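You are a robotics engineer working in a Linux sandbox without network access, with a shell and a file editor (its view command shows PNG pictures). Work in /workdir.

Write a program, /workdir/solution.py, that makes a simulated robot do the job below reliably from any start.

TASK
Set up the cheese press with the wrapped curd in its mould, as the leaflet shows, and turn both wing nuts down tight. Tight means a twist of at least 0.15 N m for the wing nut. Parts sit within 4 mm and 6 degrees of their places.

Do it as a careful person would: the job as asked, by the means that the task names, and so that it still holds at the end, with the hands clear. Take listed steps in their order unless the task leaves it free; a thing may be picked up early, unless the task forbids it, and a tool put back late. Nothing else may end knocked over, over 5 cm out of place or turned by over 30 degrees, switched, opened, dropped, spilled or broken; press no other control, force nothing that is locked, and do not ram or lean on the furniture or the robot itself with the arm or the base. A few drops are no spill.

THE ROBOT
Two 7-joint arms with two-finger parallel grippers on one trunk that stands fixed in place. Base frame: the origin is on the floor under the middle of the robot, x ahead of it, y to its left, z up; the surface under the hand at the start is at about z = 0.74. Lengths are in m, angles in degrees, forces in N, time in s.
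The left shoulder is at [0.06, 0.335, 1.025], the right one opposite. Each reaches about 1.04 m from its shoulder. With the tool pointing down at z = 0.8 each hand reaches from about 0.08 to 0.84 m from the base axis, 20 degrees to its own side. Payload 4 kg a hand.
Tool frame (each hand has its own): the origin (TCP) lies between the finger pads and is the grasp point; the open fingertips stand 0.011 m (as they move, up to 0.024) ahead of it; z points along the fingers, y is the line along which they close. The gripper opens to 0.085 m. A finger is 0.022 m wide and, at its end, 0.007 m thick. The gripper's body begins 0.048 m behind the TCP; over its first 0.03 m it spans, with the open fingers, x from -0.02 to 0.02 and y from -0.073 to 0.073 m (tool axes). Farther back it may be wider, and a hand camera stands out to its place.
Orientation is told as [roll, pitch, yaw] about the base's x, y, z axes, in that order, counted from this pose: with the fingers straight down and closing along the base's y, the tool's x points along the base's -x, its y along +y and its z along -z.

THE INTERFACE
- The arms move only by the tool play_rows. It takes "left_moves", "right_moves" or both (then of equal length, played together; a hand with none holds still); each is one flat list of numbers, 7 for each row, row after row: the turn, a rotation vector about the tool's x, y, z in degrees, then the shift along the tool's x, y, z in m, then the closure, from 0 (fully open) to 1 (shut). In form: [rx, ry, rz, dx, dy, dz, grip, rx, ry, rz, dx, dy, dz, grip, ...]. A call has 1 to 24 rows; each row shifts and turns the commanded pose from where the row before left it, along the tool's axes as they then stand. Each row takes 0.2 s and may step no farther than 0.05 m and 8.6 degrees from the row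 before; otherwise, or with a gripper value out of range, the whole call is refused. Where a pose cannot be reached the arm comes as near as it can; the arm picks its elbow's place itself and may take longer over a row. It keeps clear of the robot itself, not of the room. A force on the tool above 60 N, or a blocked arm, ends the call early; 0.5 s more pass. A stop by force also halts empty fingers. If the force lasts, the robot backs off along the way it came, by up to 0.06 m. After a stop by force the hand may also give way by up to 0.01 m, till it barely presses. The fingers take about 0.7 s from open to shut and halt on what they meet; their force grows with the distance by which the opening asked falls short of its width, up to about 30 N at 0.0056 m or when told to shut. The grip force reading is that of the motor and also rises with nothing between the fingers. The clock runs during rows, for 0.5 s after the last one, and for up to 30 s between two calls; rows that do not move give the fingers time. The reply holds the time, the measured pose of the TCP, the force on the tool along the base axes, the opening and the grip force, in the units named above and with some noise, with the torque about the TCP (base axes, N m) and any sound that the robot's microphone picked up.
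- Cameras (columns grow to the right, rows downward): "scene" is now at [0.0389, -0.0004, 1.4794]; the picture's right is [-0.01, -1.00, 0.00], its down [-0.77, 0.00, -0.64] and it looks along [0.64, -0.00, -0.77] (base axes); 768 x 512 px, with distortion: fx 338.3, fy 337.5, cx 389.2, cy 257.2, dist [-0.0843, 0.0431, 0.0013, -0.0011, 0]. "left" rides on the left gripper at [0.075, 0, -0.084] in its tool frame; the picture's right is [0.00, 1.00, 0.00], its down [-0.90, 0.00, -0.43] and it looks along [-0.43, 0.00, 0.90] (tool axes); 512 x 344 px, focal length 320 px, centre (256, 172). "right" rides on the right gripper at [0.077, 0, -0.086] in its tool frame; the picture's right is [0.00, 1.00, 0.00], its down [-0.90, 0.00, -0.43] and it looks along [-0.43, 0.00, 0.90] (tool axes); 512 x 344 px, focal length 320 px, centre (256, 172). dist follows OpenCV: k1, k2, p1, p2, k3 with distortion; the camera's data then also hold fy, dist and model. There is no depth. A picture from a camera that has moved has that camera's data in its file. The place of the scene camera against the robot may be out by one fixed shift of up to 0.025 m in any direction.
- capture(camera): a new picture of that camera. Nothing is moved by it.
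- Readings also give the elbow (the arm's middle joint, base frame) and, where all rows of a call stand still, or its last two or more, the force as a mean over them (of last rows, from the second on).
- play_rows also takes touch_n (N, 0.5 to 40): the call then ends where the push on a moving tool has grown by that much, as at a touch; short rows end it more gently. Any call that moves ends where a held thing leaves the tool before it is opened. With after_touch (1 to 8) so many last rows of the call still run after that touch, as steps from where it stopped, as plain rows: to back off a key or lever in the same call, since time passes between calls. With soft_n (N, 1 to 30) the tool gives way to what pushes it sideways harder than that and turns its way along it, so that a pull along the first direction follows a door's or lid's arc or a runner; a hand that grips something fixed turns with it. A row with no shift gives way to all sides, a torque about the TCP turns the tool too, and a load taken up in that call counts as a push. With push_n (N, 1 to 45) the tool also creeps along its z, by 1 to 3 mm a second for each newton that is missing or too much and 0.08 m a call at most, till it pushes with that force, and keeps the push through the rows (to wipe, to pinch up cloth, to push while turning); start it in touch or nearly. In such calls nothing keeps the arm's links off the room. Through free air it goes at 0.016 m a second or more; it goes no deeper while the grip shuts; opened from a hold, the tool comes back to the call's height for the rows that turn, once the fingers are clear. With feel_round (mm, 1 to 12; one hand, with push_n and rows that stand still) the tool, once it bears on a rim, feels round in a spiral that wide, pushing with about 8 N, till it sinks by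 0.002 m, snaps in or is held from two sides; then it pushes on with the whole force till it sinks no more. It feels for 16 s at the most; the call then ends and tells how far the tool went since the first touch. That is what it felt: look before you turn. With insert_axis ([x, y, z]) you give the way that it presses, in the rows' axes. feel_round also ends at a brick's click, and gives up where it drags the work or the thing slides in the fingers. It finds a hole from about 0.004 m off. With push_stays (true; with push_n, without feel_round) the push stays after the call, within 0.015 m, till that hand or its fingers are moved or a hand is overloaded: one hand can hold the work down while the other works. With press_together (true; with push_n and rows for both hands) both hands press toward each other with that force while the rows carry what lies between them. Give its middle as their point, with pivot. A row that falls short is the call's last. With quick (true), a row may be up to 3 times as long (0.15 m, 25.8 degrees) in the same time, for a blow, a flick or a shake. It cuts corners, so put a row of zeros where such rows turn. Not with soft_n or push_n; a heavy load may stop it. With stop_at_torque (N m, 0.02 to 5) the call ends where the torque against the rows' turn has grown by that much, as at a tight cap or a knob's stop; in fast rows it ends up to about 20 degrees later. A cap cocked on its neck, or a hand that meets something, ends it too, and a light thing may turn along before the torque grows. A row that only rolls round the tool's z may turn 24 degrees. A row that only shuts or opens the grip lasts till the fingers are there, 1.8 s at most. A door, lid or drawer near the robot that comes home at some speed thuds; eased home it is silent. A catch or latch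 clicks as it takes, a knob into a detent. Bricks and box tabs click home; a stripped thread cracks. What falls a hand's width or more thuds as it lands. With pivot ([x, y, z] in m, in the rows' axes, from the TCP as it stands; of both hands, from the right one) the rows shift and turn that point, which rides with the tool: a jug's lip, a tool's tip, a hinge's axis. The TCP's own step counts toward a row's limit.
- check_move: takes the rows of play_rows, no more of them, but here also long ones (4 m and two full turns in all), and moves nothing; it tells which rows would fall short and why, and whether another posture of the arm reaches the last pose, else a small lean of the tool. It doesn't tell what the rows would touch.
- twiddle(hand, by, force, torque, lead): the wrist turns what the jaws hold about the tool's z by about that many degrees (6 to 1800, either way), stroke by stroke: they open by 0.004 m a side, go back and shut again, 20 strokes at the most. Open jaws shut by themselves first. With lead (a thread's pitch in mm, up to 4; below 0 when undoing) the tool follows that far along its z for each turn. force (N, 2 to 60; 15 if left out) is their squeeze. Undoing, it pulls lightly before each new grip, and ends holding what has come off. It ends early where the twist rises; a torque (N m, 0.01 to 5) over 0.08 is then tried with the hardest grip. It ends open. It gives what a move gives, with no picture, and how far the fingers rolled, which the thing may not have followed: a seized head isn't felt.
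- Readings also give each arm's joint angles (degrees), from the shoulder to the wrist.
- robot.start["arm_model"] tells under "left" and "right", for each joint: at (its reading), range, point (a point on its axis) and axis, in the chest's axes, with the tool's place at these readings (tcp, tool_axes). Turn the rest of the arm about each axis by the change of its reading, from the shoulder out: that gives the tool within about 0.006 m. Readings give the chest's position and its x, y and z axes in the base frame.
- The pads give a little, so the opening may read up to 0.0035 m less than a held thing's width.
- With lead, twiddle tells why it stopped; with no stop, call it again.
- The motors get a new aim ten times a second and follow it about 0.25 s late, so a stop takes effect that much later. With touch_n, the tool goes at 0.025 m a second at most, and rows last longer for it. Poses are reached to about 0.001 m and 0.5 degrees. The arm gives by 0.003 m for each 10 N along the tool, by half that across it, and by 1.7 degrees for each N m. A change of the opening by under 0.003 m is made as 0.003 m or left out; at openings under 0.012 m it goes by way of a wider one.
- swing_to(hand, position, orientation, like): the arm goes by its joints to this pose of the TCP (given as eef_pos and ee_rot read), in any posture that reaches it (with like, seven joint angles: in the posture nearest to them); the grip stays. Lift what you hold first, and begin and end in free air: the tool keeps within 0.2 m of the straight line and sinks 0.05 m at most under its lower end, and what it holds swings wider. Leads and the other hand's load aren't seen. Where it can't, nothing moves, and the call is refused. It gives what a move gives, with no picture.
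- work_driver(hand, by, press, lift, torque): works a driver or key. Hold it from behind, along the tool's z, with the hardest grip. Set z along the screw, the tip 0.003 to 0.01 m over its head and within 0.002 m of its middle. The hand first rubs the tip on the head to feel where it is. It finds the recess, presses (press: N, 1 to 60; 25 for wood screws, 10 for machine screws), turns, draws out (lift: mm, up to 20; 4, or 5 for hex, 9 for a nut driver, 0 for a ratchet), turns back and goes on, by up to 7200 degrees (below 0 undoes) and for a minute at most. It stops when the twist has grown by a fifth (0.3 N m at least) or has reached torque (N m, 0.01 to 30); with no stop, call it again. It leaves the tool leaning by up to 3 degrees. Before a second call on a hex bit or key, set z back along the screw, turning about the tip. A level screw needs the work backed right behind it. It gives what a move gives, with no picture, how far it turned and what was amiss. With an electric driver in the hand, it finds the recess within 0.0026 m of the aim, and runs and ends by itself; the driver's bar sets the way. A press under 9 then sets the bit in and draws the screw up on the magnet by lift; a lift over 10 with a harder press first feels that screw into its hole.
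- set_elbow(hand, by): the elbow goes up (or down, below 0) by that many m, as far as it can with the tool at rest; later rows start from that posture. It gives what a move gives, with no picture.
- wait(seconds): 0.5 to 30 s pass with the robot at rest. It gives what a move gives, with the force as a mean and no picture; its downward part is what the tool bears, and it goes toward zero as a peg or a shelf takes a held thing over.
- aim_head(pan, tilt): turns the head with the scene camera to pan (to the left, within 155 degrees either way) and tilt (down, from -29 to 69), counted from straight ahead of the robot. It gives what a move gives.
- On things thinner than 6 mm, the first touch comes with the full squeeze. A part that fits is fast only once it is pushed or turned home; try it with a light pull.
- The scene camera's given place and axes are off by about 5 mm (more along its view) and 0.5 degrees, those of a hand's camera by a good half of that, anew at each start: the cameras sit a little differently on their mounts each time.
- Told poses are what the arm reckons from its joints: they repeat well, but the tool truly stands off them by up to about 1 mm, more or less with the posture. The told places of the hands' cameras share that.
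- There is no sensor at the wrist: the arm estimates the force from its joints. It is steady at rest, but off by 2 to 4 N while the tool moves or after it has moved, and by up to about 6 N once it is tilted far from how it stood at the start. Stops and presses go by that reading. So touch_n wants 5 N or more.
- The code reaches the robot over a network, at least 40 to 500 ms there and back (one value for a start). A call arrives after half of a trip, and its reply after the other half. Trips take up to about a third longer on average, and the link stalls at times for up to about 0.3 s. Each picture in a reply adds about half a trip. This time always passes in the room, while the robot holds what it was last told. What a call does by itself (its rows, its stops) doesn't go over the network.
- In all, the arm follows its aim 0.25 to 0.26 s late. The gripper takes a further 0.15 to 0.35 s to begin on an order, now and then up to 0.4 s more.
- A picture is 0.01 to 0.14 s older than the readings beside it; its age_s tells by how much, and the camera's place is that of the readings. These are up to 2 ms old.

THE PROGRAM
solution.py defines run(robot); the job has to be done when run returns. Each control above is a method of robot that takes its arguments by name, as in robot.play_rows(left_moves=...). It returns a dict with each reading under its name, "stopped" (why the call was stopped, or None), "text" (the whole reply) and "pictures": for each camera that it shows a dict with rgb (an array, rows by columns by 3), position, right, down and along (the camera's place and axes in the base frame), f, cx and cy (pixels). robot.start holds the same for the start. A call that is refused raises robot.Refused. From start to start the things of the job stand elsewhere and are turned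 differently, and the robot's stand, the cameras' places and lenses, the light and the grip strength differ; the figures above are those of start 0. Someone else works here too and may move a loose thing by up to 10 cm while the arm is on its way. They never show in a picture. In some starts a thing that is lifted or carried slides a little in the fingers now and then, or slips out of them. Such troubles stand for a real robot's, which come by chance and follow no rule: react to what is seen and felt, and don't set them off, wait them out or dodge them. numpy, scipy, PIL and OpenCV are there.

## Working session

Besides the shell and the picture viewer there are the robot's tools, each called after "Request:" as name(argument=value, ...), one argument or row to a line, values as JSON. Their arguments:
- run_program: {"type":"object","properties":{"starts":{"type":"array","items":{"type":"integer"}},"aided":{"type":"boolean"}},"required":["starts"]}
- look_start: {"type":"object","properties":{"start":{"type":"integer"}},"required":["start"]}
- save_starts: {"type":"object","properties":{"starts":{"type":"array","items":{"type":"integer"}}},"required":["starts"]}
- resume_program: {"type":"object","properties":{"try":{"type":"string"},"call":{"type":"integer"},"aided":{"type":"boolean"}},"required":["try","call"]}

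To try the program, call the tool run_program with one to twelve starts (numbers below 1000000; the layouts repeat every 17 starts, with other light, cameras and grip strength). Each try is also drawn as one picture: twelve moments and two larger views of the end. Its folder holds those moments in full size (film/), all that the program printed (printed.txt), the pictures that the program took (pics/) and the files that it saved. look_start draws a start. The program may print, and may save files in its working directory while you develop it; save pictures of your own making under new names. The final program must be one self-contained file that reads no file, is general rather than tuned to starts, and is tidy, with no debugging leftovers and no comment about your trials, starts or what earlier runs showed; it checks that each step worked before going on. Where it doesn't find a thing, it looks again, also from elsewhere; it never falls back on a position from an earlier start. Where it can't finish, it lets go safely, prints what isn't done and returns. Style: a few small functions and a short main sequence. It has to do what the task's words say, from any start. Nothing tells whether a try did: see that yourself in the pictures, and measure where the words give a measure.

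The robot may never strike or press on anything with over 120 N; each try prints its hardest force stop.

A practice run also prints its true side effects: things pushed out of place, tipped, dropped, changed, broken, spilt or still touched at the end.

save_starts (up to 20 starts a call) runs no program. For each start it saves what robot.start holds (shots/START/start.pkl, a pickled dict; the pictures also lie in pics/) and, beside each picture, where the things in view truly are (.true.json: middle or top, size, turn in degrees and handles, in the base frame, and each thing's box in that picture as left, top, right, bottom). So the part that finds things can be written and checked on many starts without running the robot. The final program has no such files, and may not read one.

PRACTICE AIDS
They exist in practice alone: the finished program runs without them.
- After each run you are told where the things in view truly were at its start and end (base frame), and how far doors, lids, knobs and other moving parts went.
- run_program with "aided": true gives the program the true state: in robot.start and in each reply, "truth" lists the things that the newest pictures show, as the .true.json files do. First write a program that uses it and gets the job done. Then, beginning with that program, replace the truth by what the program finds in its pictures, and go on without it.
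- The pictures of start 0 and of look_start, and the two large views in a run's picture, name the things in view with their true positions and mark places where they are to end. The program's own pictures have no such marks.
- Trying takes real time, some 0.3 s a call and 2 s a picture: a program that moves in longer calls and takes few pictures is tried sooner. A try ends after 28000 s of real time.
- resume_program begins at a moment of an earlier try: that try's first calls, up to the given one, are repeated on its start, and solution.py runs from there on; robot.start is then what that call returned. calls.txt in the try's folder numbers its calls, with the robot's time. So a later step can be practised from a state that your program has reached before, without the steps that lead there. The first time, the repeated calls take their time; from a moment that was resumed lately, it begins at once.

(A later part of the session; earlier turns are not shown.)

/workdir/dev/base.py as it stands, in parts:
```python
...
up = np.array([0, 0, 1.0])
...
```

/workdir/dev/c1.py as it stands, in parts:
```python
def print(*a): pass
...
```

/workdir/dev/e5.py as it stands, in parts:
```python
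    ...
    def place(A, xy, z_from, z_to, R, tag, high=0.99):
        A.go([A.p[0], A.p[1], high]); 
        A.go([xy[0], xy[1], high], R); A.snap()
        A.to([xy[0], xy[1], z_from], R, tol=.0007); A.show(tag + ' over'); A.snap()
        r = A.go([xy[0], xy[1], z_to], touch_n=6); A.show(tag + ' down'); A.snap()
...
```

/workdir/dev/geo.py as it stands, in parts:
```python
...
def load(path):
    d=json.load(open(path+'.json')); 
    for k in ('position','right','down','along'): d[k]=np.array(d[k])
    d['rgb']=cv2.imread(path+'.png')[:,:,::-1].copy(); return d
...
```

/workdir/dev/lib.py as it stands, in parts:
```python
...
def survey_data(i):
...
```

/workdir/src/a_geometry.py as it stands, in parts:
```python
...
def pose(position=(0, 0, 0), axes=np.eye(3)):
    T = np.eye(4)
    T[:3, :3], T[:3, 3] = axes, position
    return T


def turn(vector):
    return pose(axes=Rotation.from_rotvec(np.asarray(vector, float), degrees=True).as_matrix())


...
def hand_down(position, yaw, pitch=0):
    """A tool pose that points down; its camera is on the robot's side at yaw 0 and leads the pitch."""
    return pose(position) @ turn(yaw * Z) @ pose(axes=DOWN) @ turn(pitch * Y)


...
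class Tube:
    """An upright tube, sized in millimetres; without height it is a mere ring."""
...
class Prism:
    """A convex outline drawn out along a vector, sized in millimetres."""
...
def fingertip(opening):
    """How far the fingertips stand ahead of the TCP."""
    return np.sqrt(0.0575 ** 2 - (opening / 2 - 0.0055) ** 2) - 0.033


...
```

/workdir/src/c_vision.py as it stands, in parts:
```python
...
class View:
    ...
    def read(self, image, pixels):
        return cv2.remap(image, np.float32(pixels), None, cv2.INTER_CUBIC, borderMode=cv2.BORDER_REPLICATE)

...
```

```bash
cd /workdir; python - <<'E'
exec(open('/workdir/dev/lib.py').read())
for i in range(17):
    s = survey_data(i)[3]; print(i, s['left_eef_pos'], s['left_ee_rot'], s['right_eef_pos'], s['right_ee_rot'], s['chest position'], s['left_joint angles'][2], s['right_joint angles'][2])
E
cat > src/b_parts.py <<'E'
# ---------------------------------------------------------------- the parts, each with its origin under its foot

ROD_X = 78 * MM
WING = [(7, 1), (17.8, 8.3), (19.7, 20.8), (14, 22.7), (7, 14.5)]
SOLIDS = {
    'board': [box(-310, 310, -130, 130, 0, 9), *(box(s * 55, s * 67, -111, -59, 9, 19) for s in SIDES)],
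    'base': [box(-104.4, 104.4, -64.2, 64.2, 3, 26), *(Tube(0, 3.5, 26, 164.4, s * 78) for s in SIDES),
             *(Tube(0, 1.9, 26, 34, s * 41.5, t * 41.5) for s in SIDES for t in SIDES),
             *(Tube(0, 1, 0, 3, s * 85, t * 45) for s in SIDES for t in SIDES)],
    'bar': [box(-97.8, 97.8, -15.8, 15.8, 0, 18.2), *(Tube(0, 4.4, 18.2, 18.2, s * 78) for s in SIDES)],
    'dish': [Tube(0, 51.4, 0, 3.5), Tube(51, 54, 0, 18), Tube(0, 24, 3.5, 9.5)],
    'mould': [Tube(26, 29.5, 0, 66)],
    'block': [Tube(8.8, 19.8, 0, 34)],
    'curd': [Tube(0, 21.6, 0, 40.3), Tube(0, 24, 4, 31)],
    'follower': [Tube(0, 22, 0, 2), Tube(0, 25, 2, 14), Tube(0, 7.6, 14, 38), Tube(0, 6.3, 38, 40.3)],
    'nut': [Tube(4, 8.5, 0, 16), *(Prism([(s * x, -1.5, z) for x, z in WING], (0, 3, 0)) for s in SIDES)],
}
ROUND = ('dish', 'mould', 'block', 'curd', 'follower')

# Log red / green and log green / blue against the table's wood, and their spreads.
HUES = {
    'board': [(-0.06, -0.05), (0.06, 0.12)], 'base': [(0.11, 0.05), (0.08, 0.25)],
    'bar': [(0.06, -0.05), (0.08, 0.2)], 'dish': [(-0.18, -0.24), (0.08, 0.1)],
    'mould': [(-0.19, -0.26), (0.08, 0.1)], 'block': [(-0.6, -0.05), (0.2, 0.2)],
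    'curd': [(-0.15, -0.1), (0.06, 0.09)], 'follower': [(-0.04, 0.02), (0.06, 0.1)],
    'nut': [(0.08, 1.4), (0.15, 0.6)],
}

# The tilts at which a loose part can come to rest, the likeliest first.
RESTS = {'board': [0], 'base': [0], 'bar': [0], 'dish': [0, 180], 'mould': [0, 90], 'block': [0, 90],
         'curd': [0, 90], 'follower': [0, 90, 125], 'nut': [90, 0, 135, 180, 45]}

# The height of a part's foot over the base's when it is seated, and when it begins to enter its place.
HEIGHTS = {'dish': (26, 34), 'mould': (30, 44), 'curd': (36, 96), 'follower': (76, 96), 'block': (90, 116),
           'bar': (124, 164), 'nut': (149, 164)}


class Grip:
    """A way to hold a part: the place of the pads on it, its width there and the openings to use, in millimetres."""

    def __init__(self, point, yaw, width, wide, squeeze, loose, roll=0, flips=(0, 180)):
        self.width, self.wide, self.squeeze, self.loose = MM * np.array([width, wide, squeeze, loose])
        self.frames = [hand_down(MM * np.array(point), yaw) @ turn(roll * X) @ turn(flip * Z) for flip in flips]

    def tool(self, frame, pitch, shallow):
        return frame @ turn(pitch * Y) @ pose((8 * MM - shallow - fingertip(self.width)) * Z)


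# The first grip puts a part in its place; any of them will do to shift it or stand it up.
GRIPS = {
    'base': [Grip((78, 0, 130), 90, width=8, wide=40, squeeze=0, loose=30)],
    'bar': [Grip((17, 0, 10), 0, width=32, wide=52, squeeze=0, loose=45, flips=[0])],
    'dish': [Grip((52.5, 0, 14), 90, width=4, wide=20, squeeze=0, loose=20)],
    'mould': [Grip((0, 0, 49), 0, width=59, wide=80, squeeze=54, loose=70, flips=[0])],
    'block': [Grip((0, 0, 24), 0, width=39.5, wide=62, squeeze=34, loose=50, flips=[0])],
    'curd': [Grip((0, 0, 31), 0, width=46, wide=72, squeeze=45.5, loose=56, flips=[0])],
    'follower': [Grip((0, 0, 32), 0, width=16, wide=40, squeeze=0, loose=24, flips=[0])],
    'nut': [Grip((0, 0, 12), 0, width=18, wide=30, squeeze=0, loose=30, flips=[0]),
            Grip((0, 0, 21), 90, width=39, wide=52, squeeze=30, loose=54, flips=[0]),
            Grip((0, 0, 9.5), 0, width=19, wide=34, squeeze=0, loose=34, roll=90)],
}


class Part(Body):
    def __init__(self, kind, T=np.eye(4)):
        super().__init__(SOLIDS[kind], {'board': 6, 'base': 3, 'nut': 1}.get(kind, 2), T)
        self.kind, self.spins = kind, range(0, 360, 15 if kind in ROUND else 180)


E
```

```text
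0 [0.4275, 0.1698, 1.0644] [0.0, 0.0, 0.0] [0.5272, -0.3395, 1.0116] [0.0, 0.0, -0.1] [-0.0, 0.0, 1.0248] -37.0 -68.7
1 [0.4723, 0.3335, 1.0352] [0.0, -0.1, 0.0] [0.5184, -0.1633, 1.016] [0.0, 0.0, -0.1] [0.0, -0.0001, 1.0249] -72.8 -41.0
2 [0.5134, 0.1785, 1.0319] [0.0, 0.0, 0.0] [0.4913, -0.2329, 1.0141] [0.0, -0.1, -0.1] [-0.0001, 0.0001, 1.0247] -48.2 -62.2
3 [0.4316, 0.1585, 1.0772] [0.0, 0.0, 0.0] [0.414, -0.2001, 1.0745] [0.0, 0.0, 0.0] [0.0, 0.0, 1.0249] -33.5 -71.5
4 [0.4518, 0.0852, 1.0848] [0.0, 0.0, 0.0] [0.4607, -0.2884, 1.052] [0.1, 0.0, -0.1] [0.0, -0.0, 1.0248] -21.9 -84.0
5 [0.5391, 0.0707, 1.0685] [0.0, -0.1, 0.0] [0.4683, -0.2767, 1.0987] [0.0, -0.1, -0.1] [0.0, 0.0002, 1.0248] -23.8 -73.5
6 [0.4881, 0.238, 1.0514] [0.0, 0.0, 0.0] [0.4171, -0.1945, 1.105] [0.0, -0.1, -0.3] [-0.0001, -0.0001, 1.0247] -21.6 -51.6
7 [0.4734, 0.2667, 1.0191] [0.0, 0.0, 0.0] [0.4409, -0.1304, 1.0974] [0.0, 0.1, -0.1] [-0.0001, 0.0001, 1.0246] -26.8 -32.9
8 [0.4765, 0.2622, 1.0589] [0.0, 0.0, 0.0] [0.4903, -0.235, 1.0441] [0.0, -0.1, 0.0] [0.0001, 0.0, 1.0248] 82.7 -65.7
9 [0.4471, 0.1069, 1.0645] [-0.1, 0.0, -0.1] [0.5219, -0.3489, 1.022] [0.0, -0.2, -0.1] [-0.0001, -0.0001, 1.0246] -23.3 -71.4
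10 [0.436, 0.145, 1.0796] [-0.1, 0.0, -0.1] [0.4689, -0.2759, 1.0121] [0.1, -0.1, -0.1] [-0.0, 0.0001, 1.0249] -31.3 -82.9
11 [0.4469, 0.1072, 1.0888] [0.0, 0.0, -0.1] [0.4248, -0.1763, 1.0783] [0.3, 0.0, -0.3] [0.0, 0.0, 1.0249] -24.8 -48.6
12 [0.4195, 0.1881, 1.0697] [0.0, 0.0, 0.0] [0.4214, -0.1836, 1.0996] [0.1, -0.1, 0.0] [-0.0001, 0.0001, 1.0245] -30.3 -48.9
13 [0.4677, 0.2777, 1.0569] [0.0, 0.0, 0.0] [0.4322, -0.1564, 1.0735] [0.0, 0.0, 0.0] [-0.0001, -0.0, 1.0247] 80.8 -42.6
14 [0.4951, 0.2215, 1.0243] [0.1, 0.0, -0.3] [0.4268, -0.1697, 1.0751] [0.1, 0.0, 0.0] [0.0001, -0.0002, 1.0249] -31.9 -47.0
15 [0.5193, 0.1595, 0.9999] [0.0, 0.0, -0.1] [0.4697, -0.2736, 1.0467] [0.0, -0.1, -0.1] [-0.0002, -0.0, 1.0246] -41.7 -80.7
16 [0.5207, 0.1541, 1.0144] [0.1, 0.1, -0.1] [0.4843, -0.2483, 1.0765] [0.1, 0.0, -0.3] [-0.0002, -0.0001, 1.0249] -39.2 -68.5
```

```bash
cd /workdir; python - <<'E'
for i in (8,13,0):
    import pickle
    D = pickle.load(open(f'/workdir/data/survey_{i}.pkl', 'rb')); s=D['start']; print(i, s['left_joint angles'], s['left_elbow']); print([e['q'].round().tolist() for e in D['log'] if e['arm']=='left'][:6:2])
E
grep -rn "swing" dev/e*.py | cut -c1-160 | head -5
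```

```text
8 [139.6, -45.4, 82.7, 87.2, 45.3, 97.1, 127.3] [0.292, 0.513, 1.3249]
[[144.0, -28.0, 131.0, 86.0, 24.0, 68.0, -17.0], [169.0, -32.0, 132.0, 80.0, 41.0, 59.0, -44.0], [176.0, -55.0, 95.0, 70.0, 61.0, 95.0, -66.0]]
13 [136.2, -45.5, 80.8, 89.5, 45.2, 96.9, 127.7] [0.2813, 0.5269, 1.3239]
[[145.0, -28.0, 130.0, 86.0, 24.0, 69.0, -17.0], [168.0, -32.0, 132.0, 80.0, 41.0, 58.0, -44.0], [175.0, -54.0, 95.0, 70.0, 61.0, 94.0, -66.0]]
0 [-4.4, 16.1, -37.0, 87.7, 9.8, 79.5, 146.7] [0.1731, 0.345, 1.43]
[[-1.0, 22.0, 5.0, 85.0, -2.0, 73.0, 6.0], [22.0, 25.0, 6.0, 80.0, 6.0, 50.0, -19.0], [36.0, 37.0, 1.0, 60.0, -1.0, 83.0, -35.0]]
dev/e12.py:16:    A.go(A.mp + 0.05 * up); q, e = A.kin.ik(A.mp, tool(-120), A.q); A.swing(A.mp, tool(-120), like=q)
dev/e9.py:13:    A.go(rod + 0.04 * up); A.swing(rod + 0.04 * up, tool(6 - 30), like=q); A.show('swung')
```

```bash
cd /workdir; ls -la . src dev data
```

```text
.:
total 52
drwxr-xr-x  9 agent agent 4096 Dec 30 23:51 .
drwxr-xr-x 22 root  root  4096 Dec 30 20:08 ..
drwxr-xr-x  2 agent agent 4096 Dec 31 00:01 data
drwxr-xr-x  2 agent agent 4096 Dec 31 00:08 dev
drwxr-xr-x  2 agent agent 4096 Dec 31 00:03 pics
drwxr-xr-x 35 agent agent 4096 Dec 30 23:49 runs
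drwxr-xr-x 19 agent agent 4096 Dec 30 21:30 shots
-rw-r--r--  1 agent agent 9195 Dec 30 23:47 solution.py
drwxr-xr-x  2 agent agent 4096 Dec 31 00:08 src
drwxr-xr-x  3 agent agent 4096 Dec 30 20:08 start0

data:
total 106940
drwxr-xr-x 2 agent agent    4096 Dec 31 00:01 .
drwxr-xr-x 9 agent agent    4096 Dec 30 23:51 ..
-rw-r--r-- 1 agent agent     457 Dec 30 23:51 lens0.pkl
-rw-r--r-- 1 agent agent   11493 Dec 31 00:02 lenses.pkl
-rw-r--r-- 1 agent agent     457 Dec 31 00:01 mount0.pkl
-rw-r--r-- 1 agent agent 7436573 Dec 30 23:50 survey_0.pkl
-rw-r--r-- 1 agent agent 6376771 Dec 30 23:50 survey_1.pkl
-rw-r--r-- 1 agent agent 6375931 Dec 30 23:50 survey_10.pkl
-rw-r--r-- 1 agent agent 6374767 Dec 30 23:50 survey_11.pkl
-rw-r--r-- 1 agent agent 6374927 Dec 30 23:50 survey_12.pkl
-rw-r--r-- 1 agent agent 6375920 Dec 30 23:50 survey_13.pkl
-rw-r--r-- 1 agent agent 6374169 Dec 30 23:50 survey_14.pkl
-rw-r--r-- 1 agent agent 6374625 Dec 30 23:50 survey_15.pkl
-rw-r--r-- 1 agent agent 6374509 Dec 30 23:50 survey_16.pkl
-rw-r--r-- 1 agent agent 6376052 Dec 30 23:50 survey_2.pkl
-rw-r--r-- 1 agent agent 6375507 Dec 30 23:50 survey_3.pkl
-rw-r--r-- 1 agent agent 6375214 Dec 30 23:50 survey_4.pkl
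-rw-r--r-- 1 agent agent 6375352 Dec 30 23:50 survey_5.pkl
-rw-r--r-- 1 agent agent 6375380 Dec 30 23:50 survey_6.pkl
-rw-r--r-- 1 agent agent 6375648 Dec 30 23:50 survey_7.pkl
-rw-r--r-- 1 agent agent 6375928 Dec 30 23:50 survey_8.pkl
-rw-r--r-- 1 agent agent 6375326 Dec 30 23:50 survey_9.pkl

dev:
total 152
drwxr-xr-x 2 agent agent 4096 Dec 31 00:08 .
drwxr-xr-x 9 agent agent 4096 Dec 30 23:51 ..
-rw-r--r-- 1 agent agent 8325 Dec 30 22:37 base.py
-rw-r--r-- 1 agent agent  870 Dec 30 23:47 c1.py
-rw-r--r-- 1 agent agent 1390 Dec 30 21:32 e1.py
-rw-r--r-- 1 agent agent 1370 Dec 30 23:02 e10.py
-rw-r--r-- 1 agent agent 2730 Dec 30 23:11 e11.py
-rw-r--r-- 1 agent agent 1750 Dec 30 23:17 e12.py
-rw-r--r-- 1 agent agent 1987 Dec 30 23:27 e13.py
-rw-r--r-- 1 agent agent 2357 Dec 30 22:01 e2.py
-rw-r--r-- 1 agent agent 1943 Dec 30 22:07 e3.py
-rw-r--r-- 1 agent agent 3094 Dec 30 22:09 e4.py
-rw-r--r-- 1 agent agent 2771 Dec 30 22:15 e5.py
-rw-r--r-- 1 agent agent 1458 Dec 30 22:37 e6.py
-rw-r--r-- 1 agent agent 1513 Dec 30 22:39 e7.py
-rw-r--r-- 1 agent agent 1318 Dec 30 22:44 e8.py
-rw-r--r-- 1 agent agent 1503 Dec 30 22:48 e9.py
-rw-r--r-- 1 agent agent  598 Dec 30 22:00 geo.py
-rw-r--r-- 1 agent agent 3797 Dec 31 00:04 lib.py
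-rw-r--r-- 1 agent agent  787 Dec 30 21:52 mont.py
-rw-r--r-- 1 agent agent 1086 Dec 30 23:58 ref.py
-rw-r--r-- 1 agent agent  750 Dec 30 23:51 t1.py
-rw-r--r-- 1 agent agent 1214 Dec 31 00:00 t10.py
-rw-r--r-- 1 agent agent 1647 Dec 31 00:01 t11.py
-rw-r--r-- 1 agent agent 2501 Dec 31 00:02 t12.py
-rw-r--r-- 1 agent agent 1953 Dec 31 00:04 t13.py
-rw-r--r-- 1 agent agent 2351 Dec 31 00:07 t14.py
-rw-r--r-- 1 agent agent 1289 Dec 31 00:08 t15.py
-rw-r--r-- 1 agent agent  871 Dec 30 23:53 t2.py
-rw-r--r-- 1 agent agent  764 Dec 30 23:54 t3.py
-rw-r--r-- 1 agent agent  725 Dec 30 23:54 t4.py
-rw-r--r-- 1 agent agent 1152 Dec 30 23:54 t5.py
-rw-r--r-- 1 agent agent 2248 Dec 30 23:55 t6.py
-rw-r--r-- 1 agent agent  757 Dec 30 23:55 t7.py
-rw-r--r-- 1 agent agent 1754 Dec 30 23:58 t8.py
-rw-r--r-- 1 agent agent 1262 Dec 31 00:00 t9.py

src:
total 36
drwxr-xr-x 2 agent agent 4096 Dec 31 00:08 .
drwxr-xr-x 9 agent agent 4096 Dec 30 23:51 ..
-rw-r--r-- 1 agent agent 8565 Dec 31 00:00 a_geometry.py
-rw-r--r-- 1 agent agent 3929 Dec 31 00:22 b_parts.py
-rw-r--r-- 1 agent agent 7826 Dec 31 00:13 c_vision.py
-rw-r--r-- 1 agent agent 3065 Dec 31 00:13 d_search.py
```

```bash
cd /workdir; cat src/a_geometry.py src/b_parts.py
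```

```text
"""Sets up the cheese press and turns both wing nuts down tight.

The parts are modelled as solids whose edges are fitted to the hand cameras' pictures. The press base is
first set down near the robot, where both hands can work from straight above; the parts then go on in the
leaflet's order. Lengths are in metres, angles in degrees.
"""
import itertools

import cv2
import numpy as np
from scipy.spatial.transform import Rotation

MM = 0.001
X, Y, Z = np.eye(3)
SIDES = (-1, 1)
DOWN = np.diag([-1.0, 1.0, -1.0])


class Trouble(Exception):
    """A step did not work."""


# ---------------------------------------------------------------- poses (4 x 4 matrices)

def length(v):
    return np.linalg.norm(v, axis=-1)


def unit(v):
    return v / (length(v)[..., None] + 1e-12)


def pose(position=(0, 0, 0), axes=np.eye(3)):
    T = np.eye(4)
    T[:3, :3], T[:3, 3] = axes, position
    return T


def turn(vector):
    return pose(axes=Rotation.from_rotvec(np.asarray(vector, float), degrees=True).as_matrix())


def turn_of(T):
    return Rotation.from_matrix(T[:3, :3]).as_rotvec(degrees=True)


def inverse(T):
    return np.linalg.inv(T)


def apply(T, points):
    return np.asarray(points) @ T[:3, :3].T + T[:3, 3]


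def moved(T, shift=(0, 0, 0), spin=(0, 0, 0)):
    """T shifted, and turned about its own origin, along the base's axes."""
    return pose(T[:3, 3] + shift, turn(spin)[:3, :3] @ T[:3, :3])


def swing_between(a, b):
    """The smallest rotation vector that takes direction a to direction b."""
    axis = np.cross(a, b)
    return unit(axis + 1e-9 * X) * np.degrees(np.arctan2(length(axis), a @ b))


def tilt(T):
    return length(swing_between(T[:3, 2], Z))


def heading(v):
    return np.degrees(np.arctan2(v[1], v[0]))


def wrap(angle, period=360):
    return (angle + period / 2) % period - period / 2


def hand_down(position, yaw, pitch=0):
    """A tool pose that points down; its camera is on the robot's side at yaw 0 and leads the pitch."""
    return pose(position) @ turn(yaw * Z) @ pose(axes=DOWN) @ turn(pitch * Y)


# ---------------------------------------------------------------- solids

def line(a, b, step):
    """Points along a line, each with its direction."""
    n = int(length(b - a) / step) + 1
    return np.hstack([a + np.outer((np.arange(n) + 0.5) / n, b - a), np.tile(unit(b - a), (n, 1))])


class Tube:
    """An upright tube, sized in millimetres; without height it is a mere ring."""

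    def __init__(self, inner, outer, low, high, x=0, y=0):
        self.inner, self.outer, self.low, self.high = MM * np.array([inner, outer, low, high], float)
        self.axis = MM * np.array([x, y, 0.0])

    def edges(self, step, eye):
        found = []
        for radius, z in itertools.product({self.inner, self.outer} - {0}, {self.low, self.high}):
            a = np.linspace(0, 2 * np.pi, int(2 * np.pi * radius / step) + 4, endpoint=False)
            out = np.stack([np.cos(a), np.sin(a), 0 * a], 1)
            found.append(np.hstack([self.axis + radius * out + z * Z, np.cross(Z, out)]))
        sight = (eye - self.axis)[:2]
        if self.high > self.low and length(sight) > self.outer:
            for side in (-1, 1):
                a = np.arctan2(sight[1], sight[0]) + side * np.arccos(self.outer / length(sight))
                foot = self.axis + self.outer * np.array([np.cos(a), np.sin(a), 0])
                found.append(line(foot + self.low * Z, foot + self.high * Z, step))
        return np.vstack(found)

    def distance(self, points):
        r, z = length((points - self.axis)[:, :2]), points[:, 2]
        across = np.maximum(r - self.outer, self.inner - r if self.inner else -1)
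        along = np.maximum(z - self.high, self.low - z)
        return np.minimum(np.maximum(across, along), 0) + np.hypot(np.maximum(across, 0), np.maximum(along, 0))

    def hides(self, points, eye, skin):
        p, d = points - self.axis, eye - points + 1e-9
        a, b = (d[:, :2] ** 2).sum(1), (p * d)[:, :2].sum(1)
        root = np.sqrt(np.maximum(b * b - a * ((p[:, :2] ** 2).sum(1) - (self.outer - skin) ** 2), 0))
        faces = np.sort((np.array([[self.low + skin], [self.high - skin]]) - p[:, 2]) / d[:, 2], 0)
        enter = np.maximum(np.maximum((-b - root) / a, faces[0]), 0)
        leave = np.minimum(np.minimum((-b + root) / a, faces[1]), 1)
        widest = np.maximum(*(length((p + t[:, None] * d)[:, :2]) for t in (enter, leave)))
        return (enter < leave) & (widest > self.inner + skin) & (self.high > self.low)


class Prism:
    """A convex outline drawn out along a vector, sized in millimetres."""

    def __init__(self, outline, depth):
        near, depth = MM * np.array(outline, float), MM * np.array(depth, float)
        after = np.roll(near, 1, 0)
        self.lines = [*zip(near, after), *zip(near + depth, after + depth), *zip(near, near + depth)]
        normals = unit(np.vstack([np.cross(after - near, depth), depth, depth]))
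        anchors = np.vstack([near, near[0], near[0] + depth])
        self.normals = normals * np.sign(((anchors - near.mean(0) - depth / 2) * normals).sum(1))[:, None]
        self.offsets = (self.normals * anchors).sum(1)

    def edges(self, step, eye):
        return np.vstack([line(a, b, step) for a, b in self.lines])

    def distance(self, points):
        return (points @ self.normals.T - self.offsets).max(1)

    def hides(self, points, eye, skin):
        rate = (eye - points) @ self.normals.T + 1e-12
        t = (self.offsets - skin - points @ self.normals.T) / rate
        return np.where(rate < 0, t, 0).max(1).clip(0) < np.where(rate > 0, t, 1).min(1).clip(max=1)


def box(x0, x1, y0, y1, z0, z1):
    return Prism([(x0, y0, z0), (x1, y0, z0), (x1, y1, z0), (x0, y1, z0)], (0, 0, z1 - z0))


class Body:
    """Solids at a pose."""

    def __init__(self, solids, step=2, T=np.eye(4)):
        self.solids, self.step, self.T = solids, step * MM, T
        self.wire = np.vstack([s.edges(2 * self.step, eye)[:, :3] for s in solids for eye in (X, Y)])
        self.middle = (self.wire.min(0) + self.wire.max(0)) / 2
        self.radius = length(self.wire - self.middle).max()

    @property
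    def centre(self):
        return apply(self.T, self.middle)

    def points(self):
        return apply(self.T, self.wire)

    def distance(self, points):
        local = apply(inverse(self.T), points)
        return np.min([s.distance(local) for s in self.solids], 0)

    def gap(self, other):
        apart = length(self.centre - other.centre) - self.radius - other.radius
        if apart > 0.03:
            return apart
        return min(self.distance(other.points()).min(), other.distance(self.points()).min())

    def edges(self, eye):
        """Points and directions of all edges and of the outlines that an eye sees of the round sides."""
        found = np.vstack([s.edges(self.step, apply(inverse(self.T), eye)) for s in self.solids])
        return apply(self.T, found[:, :3]), found[:, 3:] @ self.T[:3, :3].T

    def hides(self, points, eye, skin):
        hidden = np.zeros(len(points), bool)
        near = length(np.cross(unit(points - eye), self.centre - eye)) < self.radius + 0.003
        if near.any():
            back = inverse(self.T)
            local, eye = apply(back, points[near]), apply(back, eye)
            hidden[near] = np.any([s.hides(local, eye, skin) for s in self.solids], 0)
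        return hidden


def fingertip(opening):
    """How far the fingertips stand ahead of the TCP."""
    return np.sqrt(0.0575 ** 2 - (opening / 2 - 0.0055) ** 2) - 0.033


def pads(opening):
    half, tip = opening / 2 / MM, fingertip(opening) / MM - 0.8
    outline = [(11, 37.3), (11, 3.7), (8.5, 0), (-8.5, 0), (-11, 3.7), (-11, 37.3)]
    return [Prism([(x, s * half, tip - z) for x, z in outline], (0, s * 6.4, 0)) for s in SIDES]


def links(opening):
    half, tip = opening / 2 / MM, fingertip(opening) / MM
    finger = [(half + 8, tip - 4), (half + 14, tip - 10), (half + 22, tip - 38), (half + 8, tip - 38)]
    knuckle = [(half + 9, tip - 40), (half + 27, tip - 40), (max(half + 31, 62), -60), (62, -95), (8, -95)]
    return [Prism([(-x, s * y, z) for y, z in outline], (2 * x, 0, 0))
            for s in SIDES for outline, x in ((finger, 7.5), (knuckle, 19))]


def gripper(opening, T=np.eye(4)):
    """The fingers with the palm, the wrist and the camera."""
    rest = [Tube(0, 40, -140, -63), Tube(0, 50, -340, -140), box(30, 100, -28, 28, -130, -70),
            box(30, 85, -50, 50, -200, -135)]
    return Body(pads(opening) + links(opening) + rest, 3, T)


# ---------------------------------------------------------------- the parts, each with its origin under its foot

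ROD_X = 78 * MM
WING = [(7, 1), (17.8, 8.3), (19.7, 20.8), (14, 22.7), (7, 14.5)]
SOLIDS = {
    'board': [box(-310, 310, -130, 130, 0, 9), *(box(s * 55, s * 67, -111, -59, 9, 19) for s in SIDES)],
    'base': [box(-104.4, 104.4, -64.2, 64.2, 3, 26), *(Tube(0, 3.5, 26, 164.4, s * 78) for s in SIDES),
             *(Tube(0, 1.9, 26, 34, s * 41.5, t * 41.5) for s in SIDES for t in SIDES),
             *(Tube(0, 1, 0, 3, s * 85, t * 45) for s in SIDES for t in SIDES)],
    'bar': [box(-97.8, 97.8, -15.8, 15.8, 0, 18.2), *(Tube(0, 4.4, 18.2, 18.2, s * 78) for s in SIDES)],
    'dish': [Tube(0, 51.4, 0, 3.5), Tube(51, 54, 0, 18), Tube(0, 24, 3.5, 9.5)],
    'mould': [Tube(26, 29.5, 0, 66)],
    'block': [Tube(8.8, 19.8, 0, 34)],
    'curd': [Tube(0, 21.6, 0, 40.3), Tube(0, 24, 4, 31)],
    'follower': [Tube(0, 22, 0, 2), Tube(0, 25, 2, 14), Tube(0, 7.6, 14, 38), Tube(0, 6.3, 38, 40.3)],
    'nut': [Tube(4, 8.5, 0, 16), *(Prism([(s * x, -1.5, z) for x, z in WING], (0, 3, 0)) for s in SIDES)],
}
ROUND = ('dish', 'mould', 'block', 'curd', 'follower')

# Log red / green and log green / blue against the table's wood, and their spreads.
HUES = {
    'board': [(-0.06, -0.05), (0.06, 0.12)], 'base': [(0.11, 0.05), (0.08, 0.25)],
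    'bar': [(0.06, -0.05), (0.08, 0.2)], 'dish': [(-0.18, -0.24), (0.08, 0.1)],
    'mould': [(-0.19, -0.26), (0.08, 0.1)], 'block': [(-0.6, -0.05), (0.2, 0.2)],
    'curd': [(-0.15, -0.1), (0.06, 0.09)], 'follower': [(-0.04, 0.02), (0.06, 0.1)],
    'nut': [(0.08, 1.4), (0.15, 0.6)],
}

# The tilts at which a loose part can come to rest, the likeliest first.
RESTS = {'board': [0], 'base': [0], 'bar': [0], 'dish': [0, 180], 'mould': [0, 90], 'block': [0, 90],
         'curd': [0, 90], 'follower': [0, 90, 125], 'nut': [90, 0, 135, 180, 45]}

# The height of a part's foot over the base's when it is seated, and when it begins to enter its place.
HEIGHTS = {'dish': (26, 34), 'mould': (30, 44), 'curd': (36, 96), 'follower': (76, 96), 'block': (90, 116),
           'bar': (124, 164), 'nut': (149, 164)}


class Grip:
    """A way to hold a part: the place of the pads on it, its width there and the openings to use, in millimetres."""

    def __init__(self, point, yaw, width, wide, squeeze, loose, roll=0, flips=(0, 180)):
        self.width, self.wide, self.squeeze, self.loose = MM * np.array([width, wide, squeeze, loose])
        self.frames = [hand_down(MM * np.array(point), yaw) @ turn(roll * X) @ turn(flip * Z) for flip in flips]

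    def tool(self, frame, pitch, shallow):
        return frame @ turn(pitch * Y) @ pose((8 * MM - shallow - fingertip(self.width)) * Z)


# The first grip puts a part in its place; any of them will do to shift it or stand it up.
GRIPS = {
    'base': [Grip((78, 0, 130), 90, width=8, wide=40, squeeze=0, loose=30)],
    'bar': [Grip((17, 0, 10), 0, width=32, wide=52, squeeze=0, loose=45, flips=[0])],
    'dish': [Grip((52.5, 0, 14), 90, width=4, wide=20, squeeze=0, loose=20)],
    'mould': [Grip((0, 0, 49), 0, width=59, wide=80, squeeze=54, loose=70, flips=[0])],
    'block': [Grip((0, 0, 24), 0, width=39.5, wide=62, squeeze=34, loose=50, flips=[0])],
    'curd': [Grip((0, 0, 31), 0, width=46, wide=72, squeeze=45.5, loose=56, flips=[0])],
    'follower': [Grip((0, 0, 32), 0, width=16, wide=40, squeeze=0, loose=24, flips=[0])],
    'nut': [Grip((0, 0, 12), 0, width=18, wide=30, squeeze=0, loose=30, flips=[0]),
            Grip((0, 0, 21), 90, width=39, wide=52, squeeze=30, loose=54, flips=[0]),
            Grip((0, 0, 9.5), 0, width=19, wide=34, squeeze=0, loose=34, roll=90)],
}


class Part(Body):
    def __init__(self, kind, T=np.eye(4)):
        super().__init__(SOLIDS[kind], {'board': 6, 'base': 3, 'nut': 1}.get(kind, 2), T)
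        self.kind, self.spins = kind, range(0, 360, 15 if kind in ROUND else 180)
```

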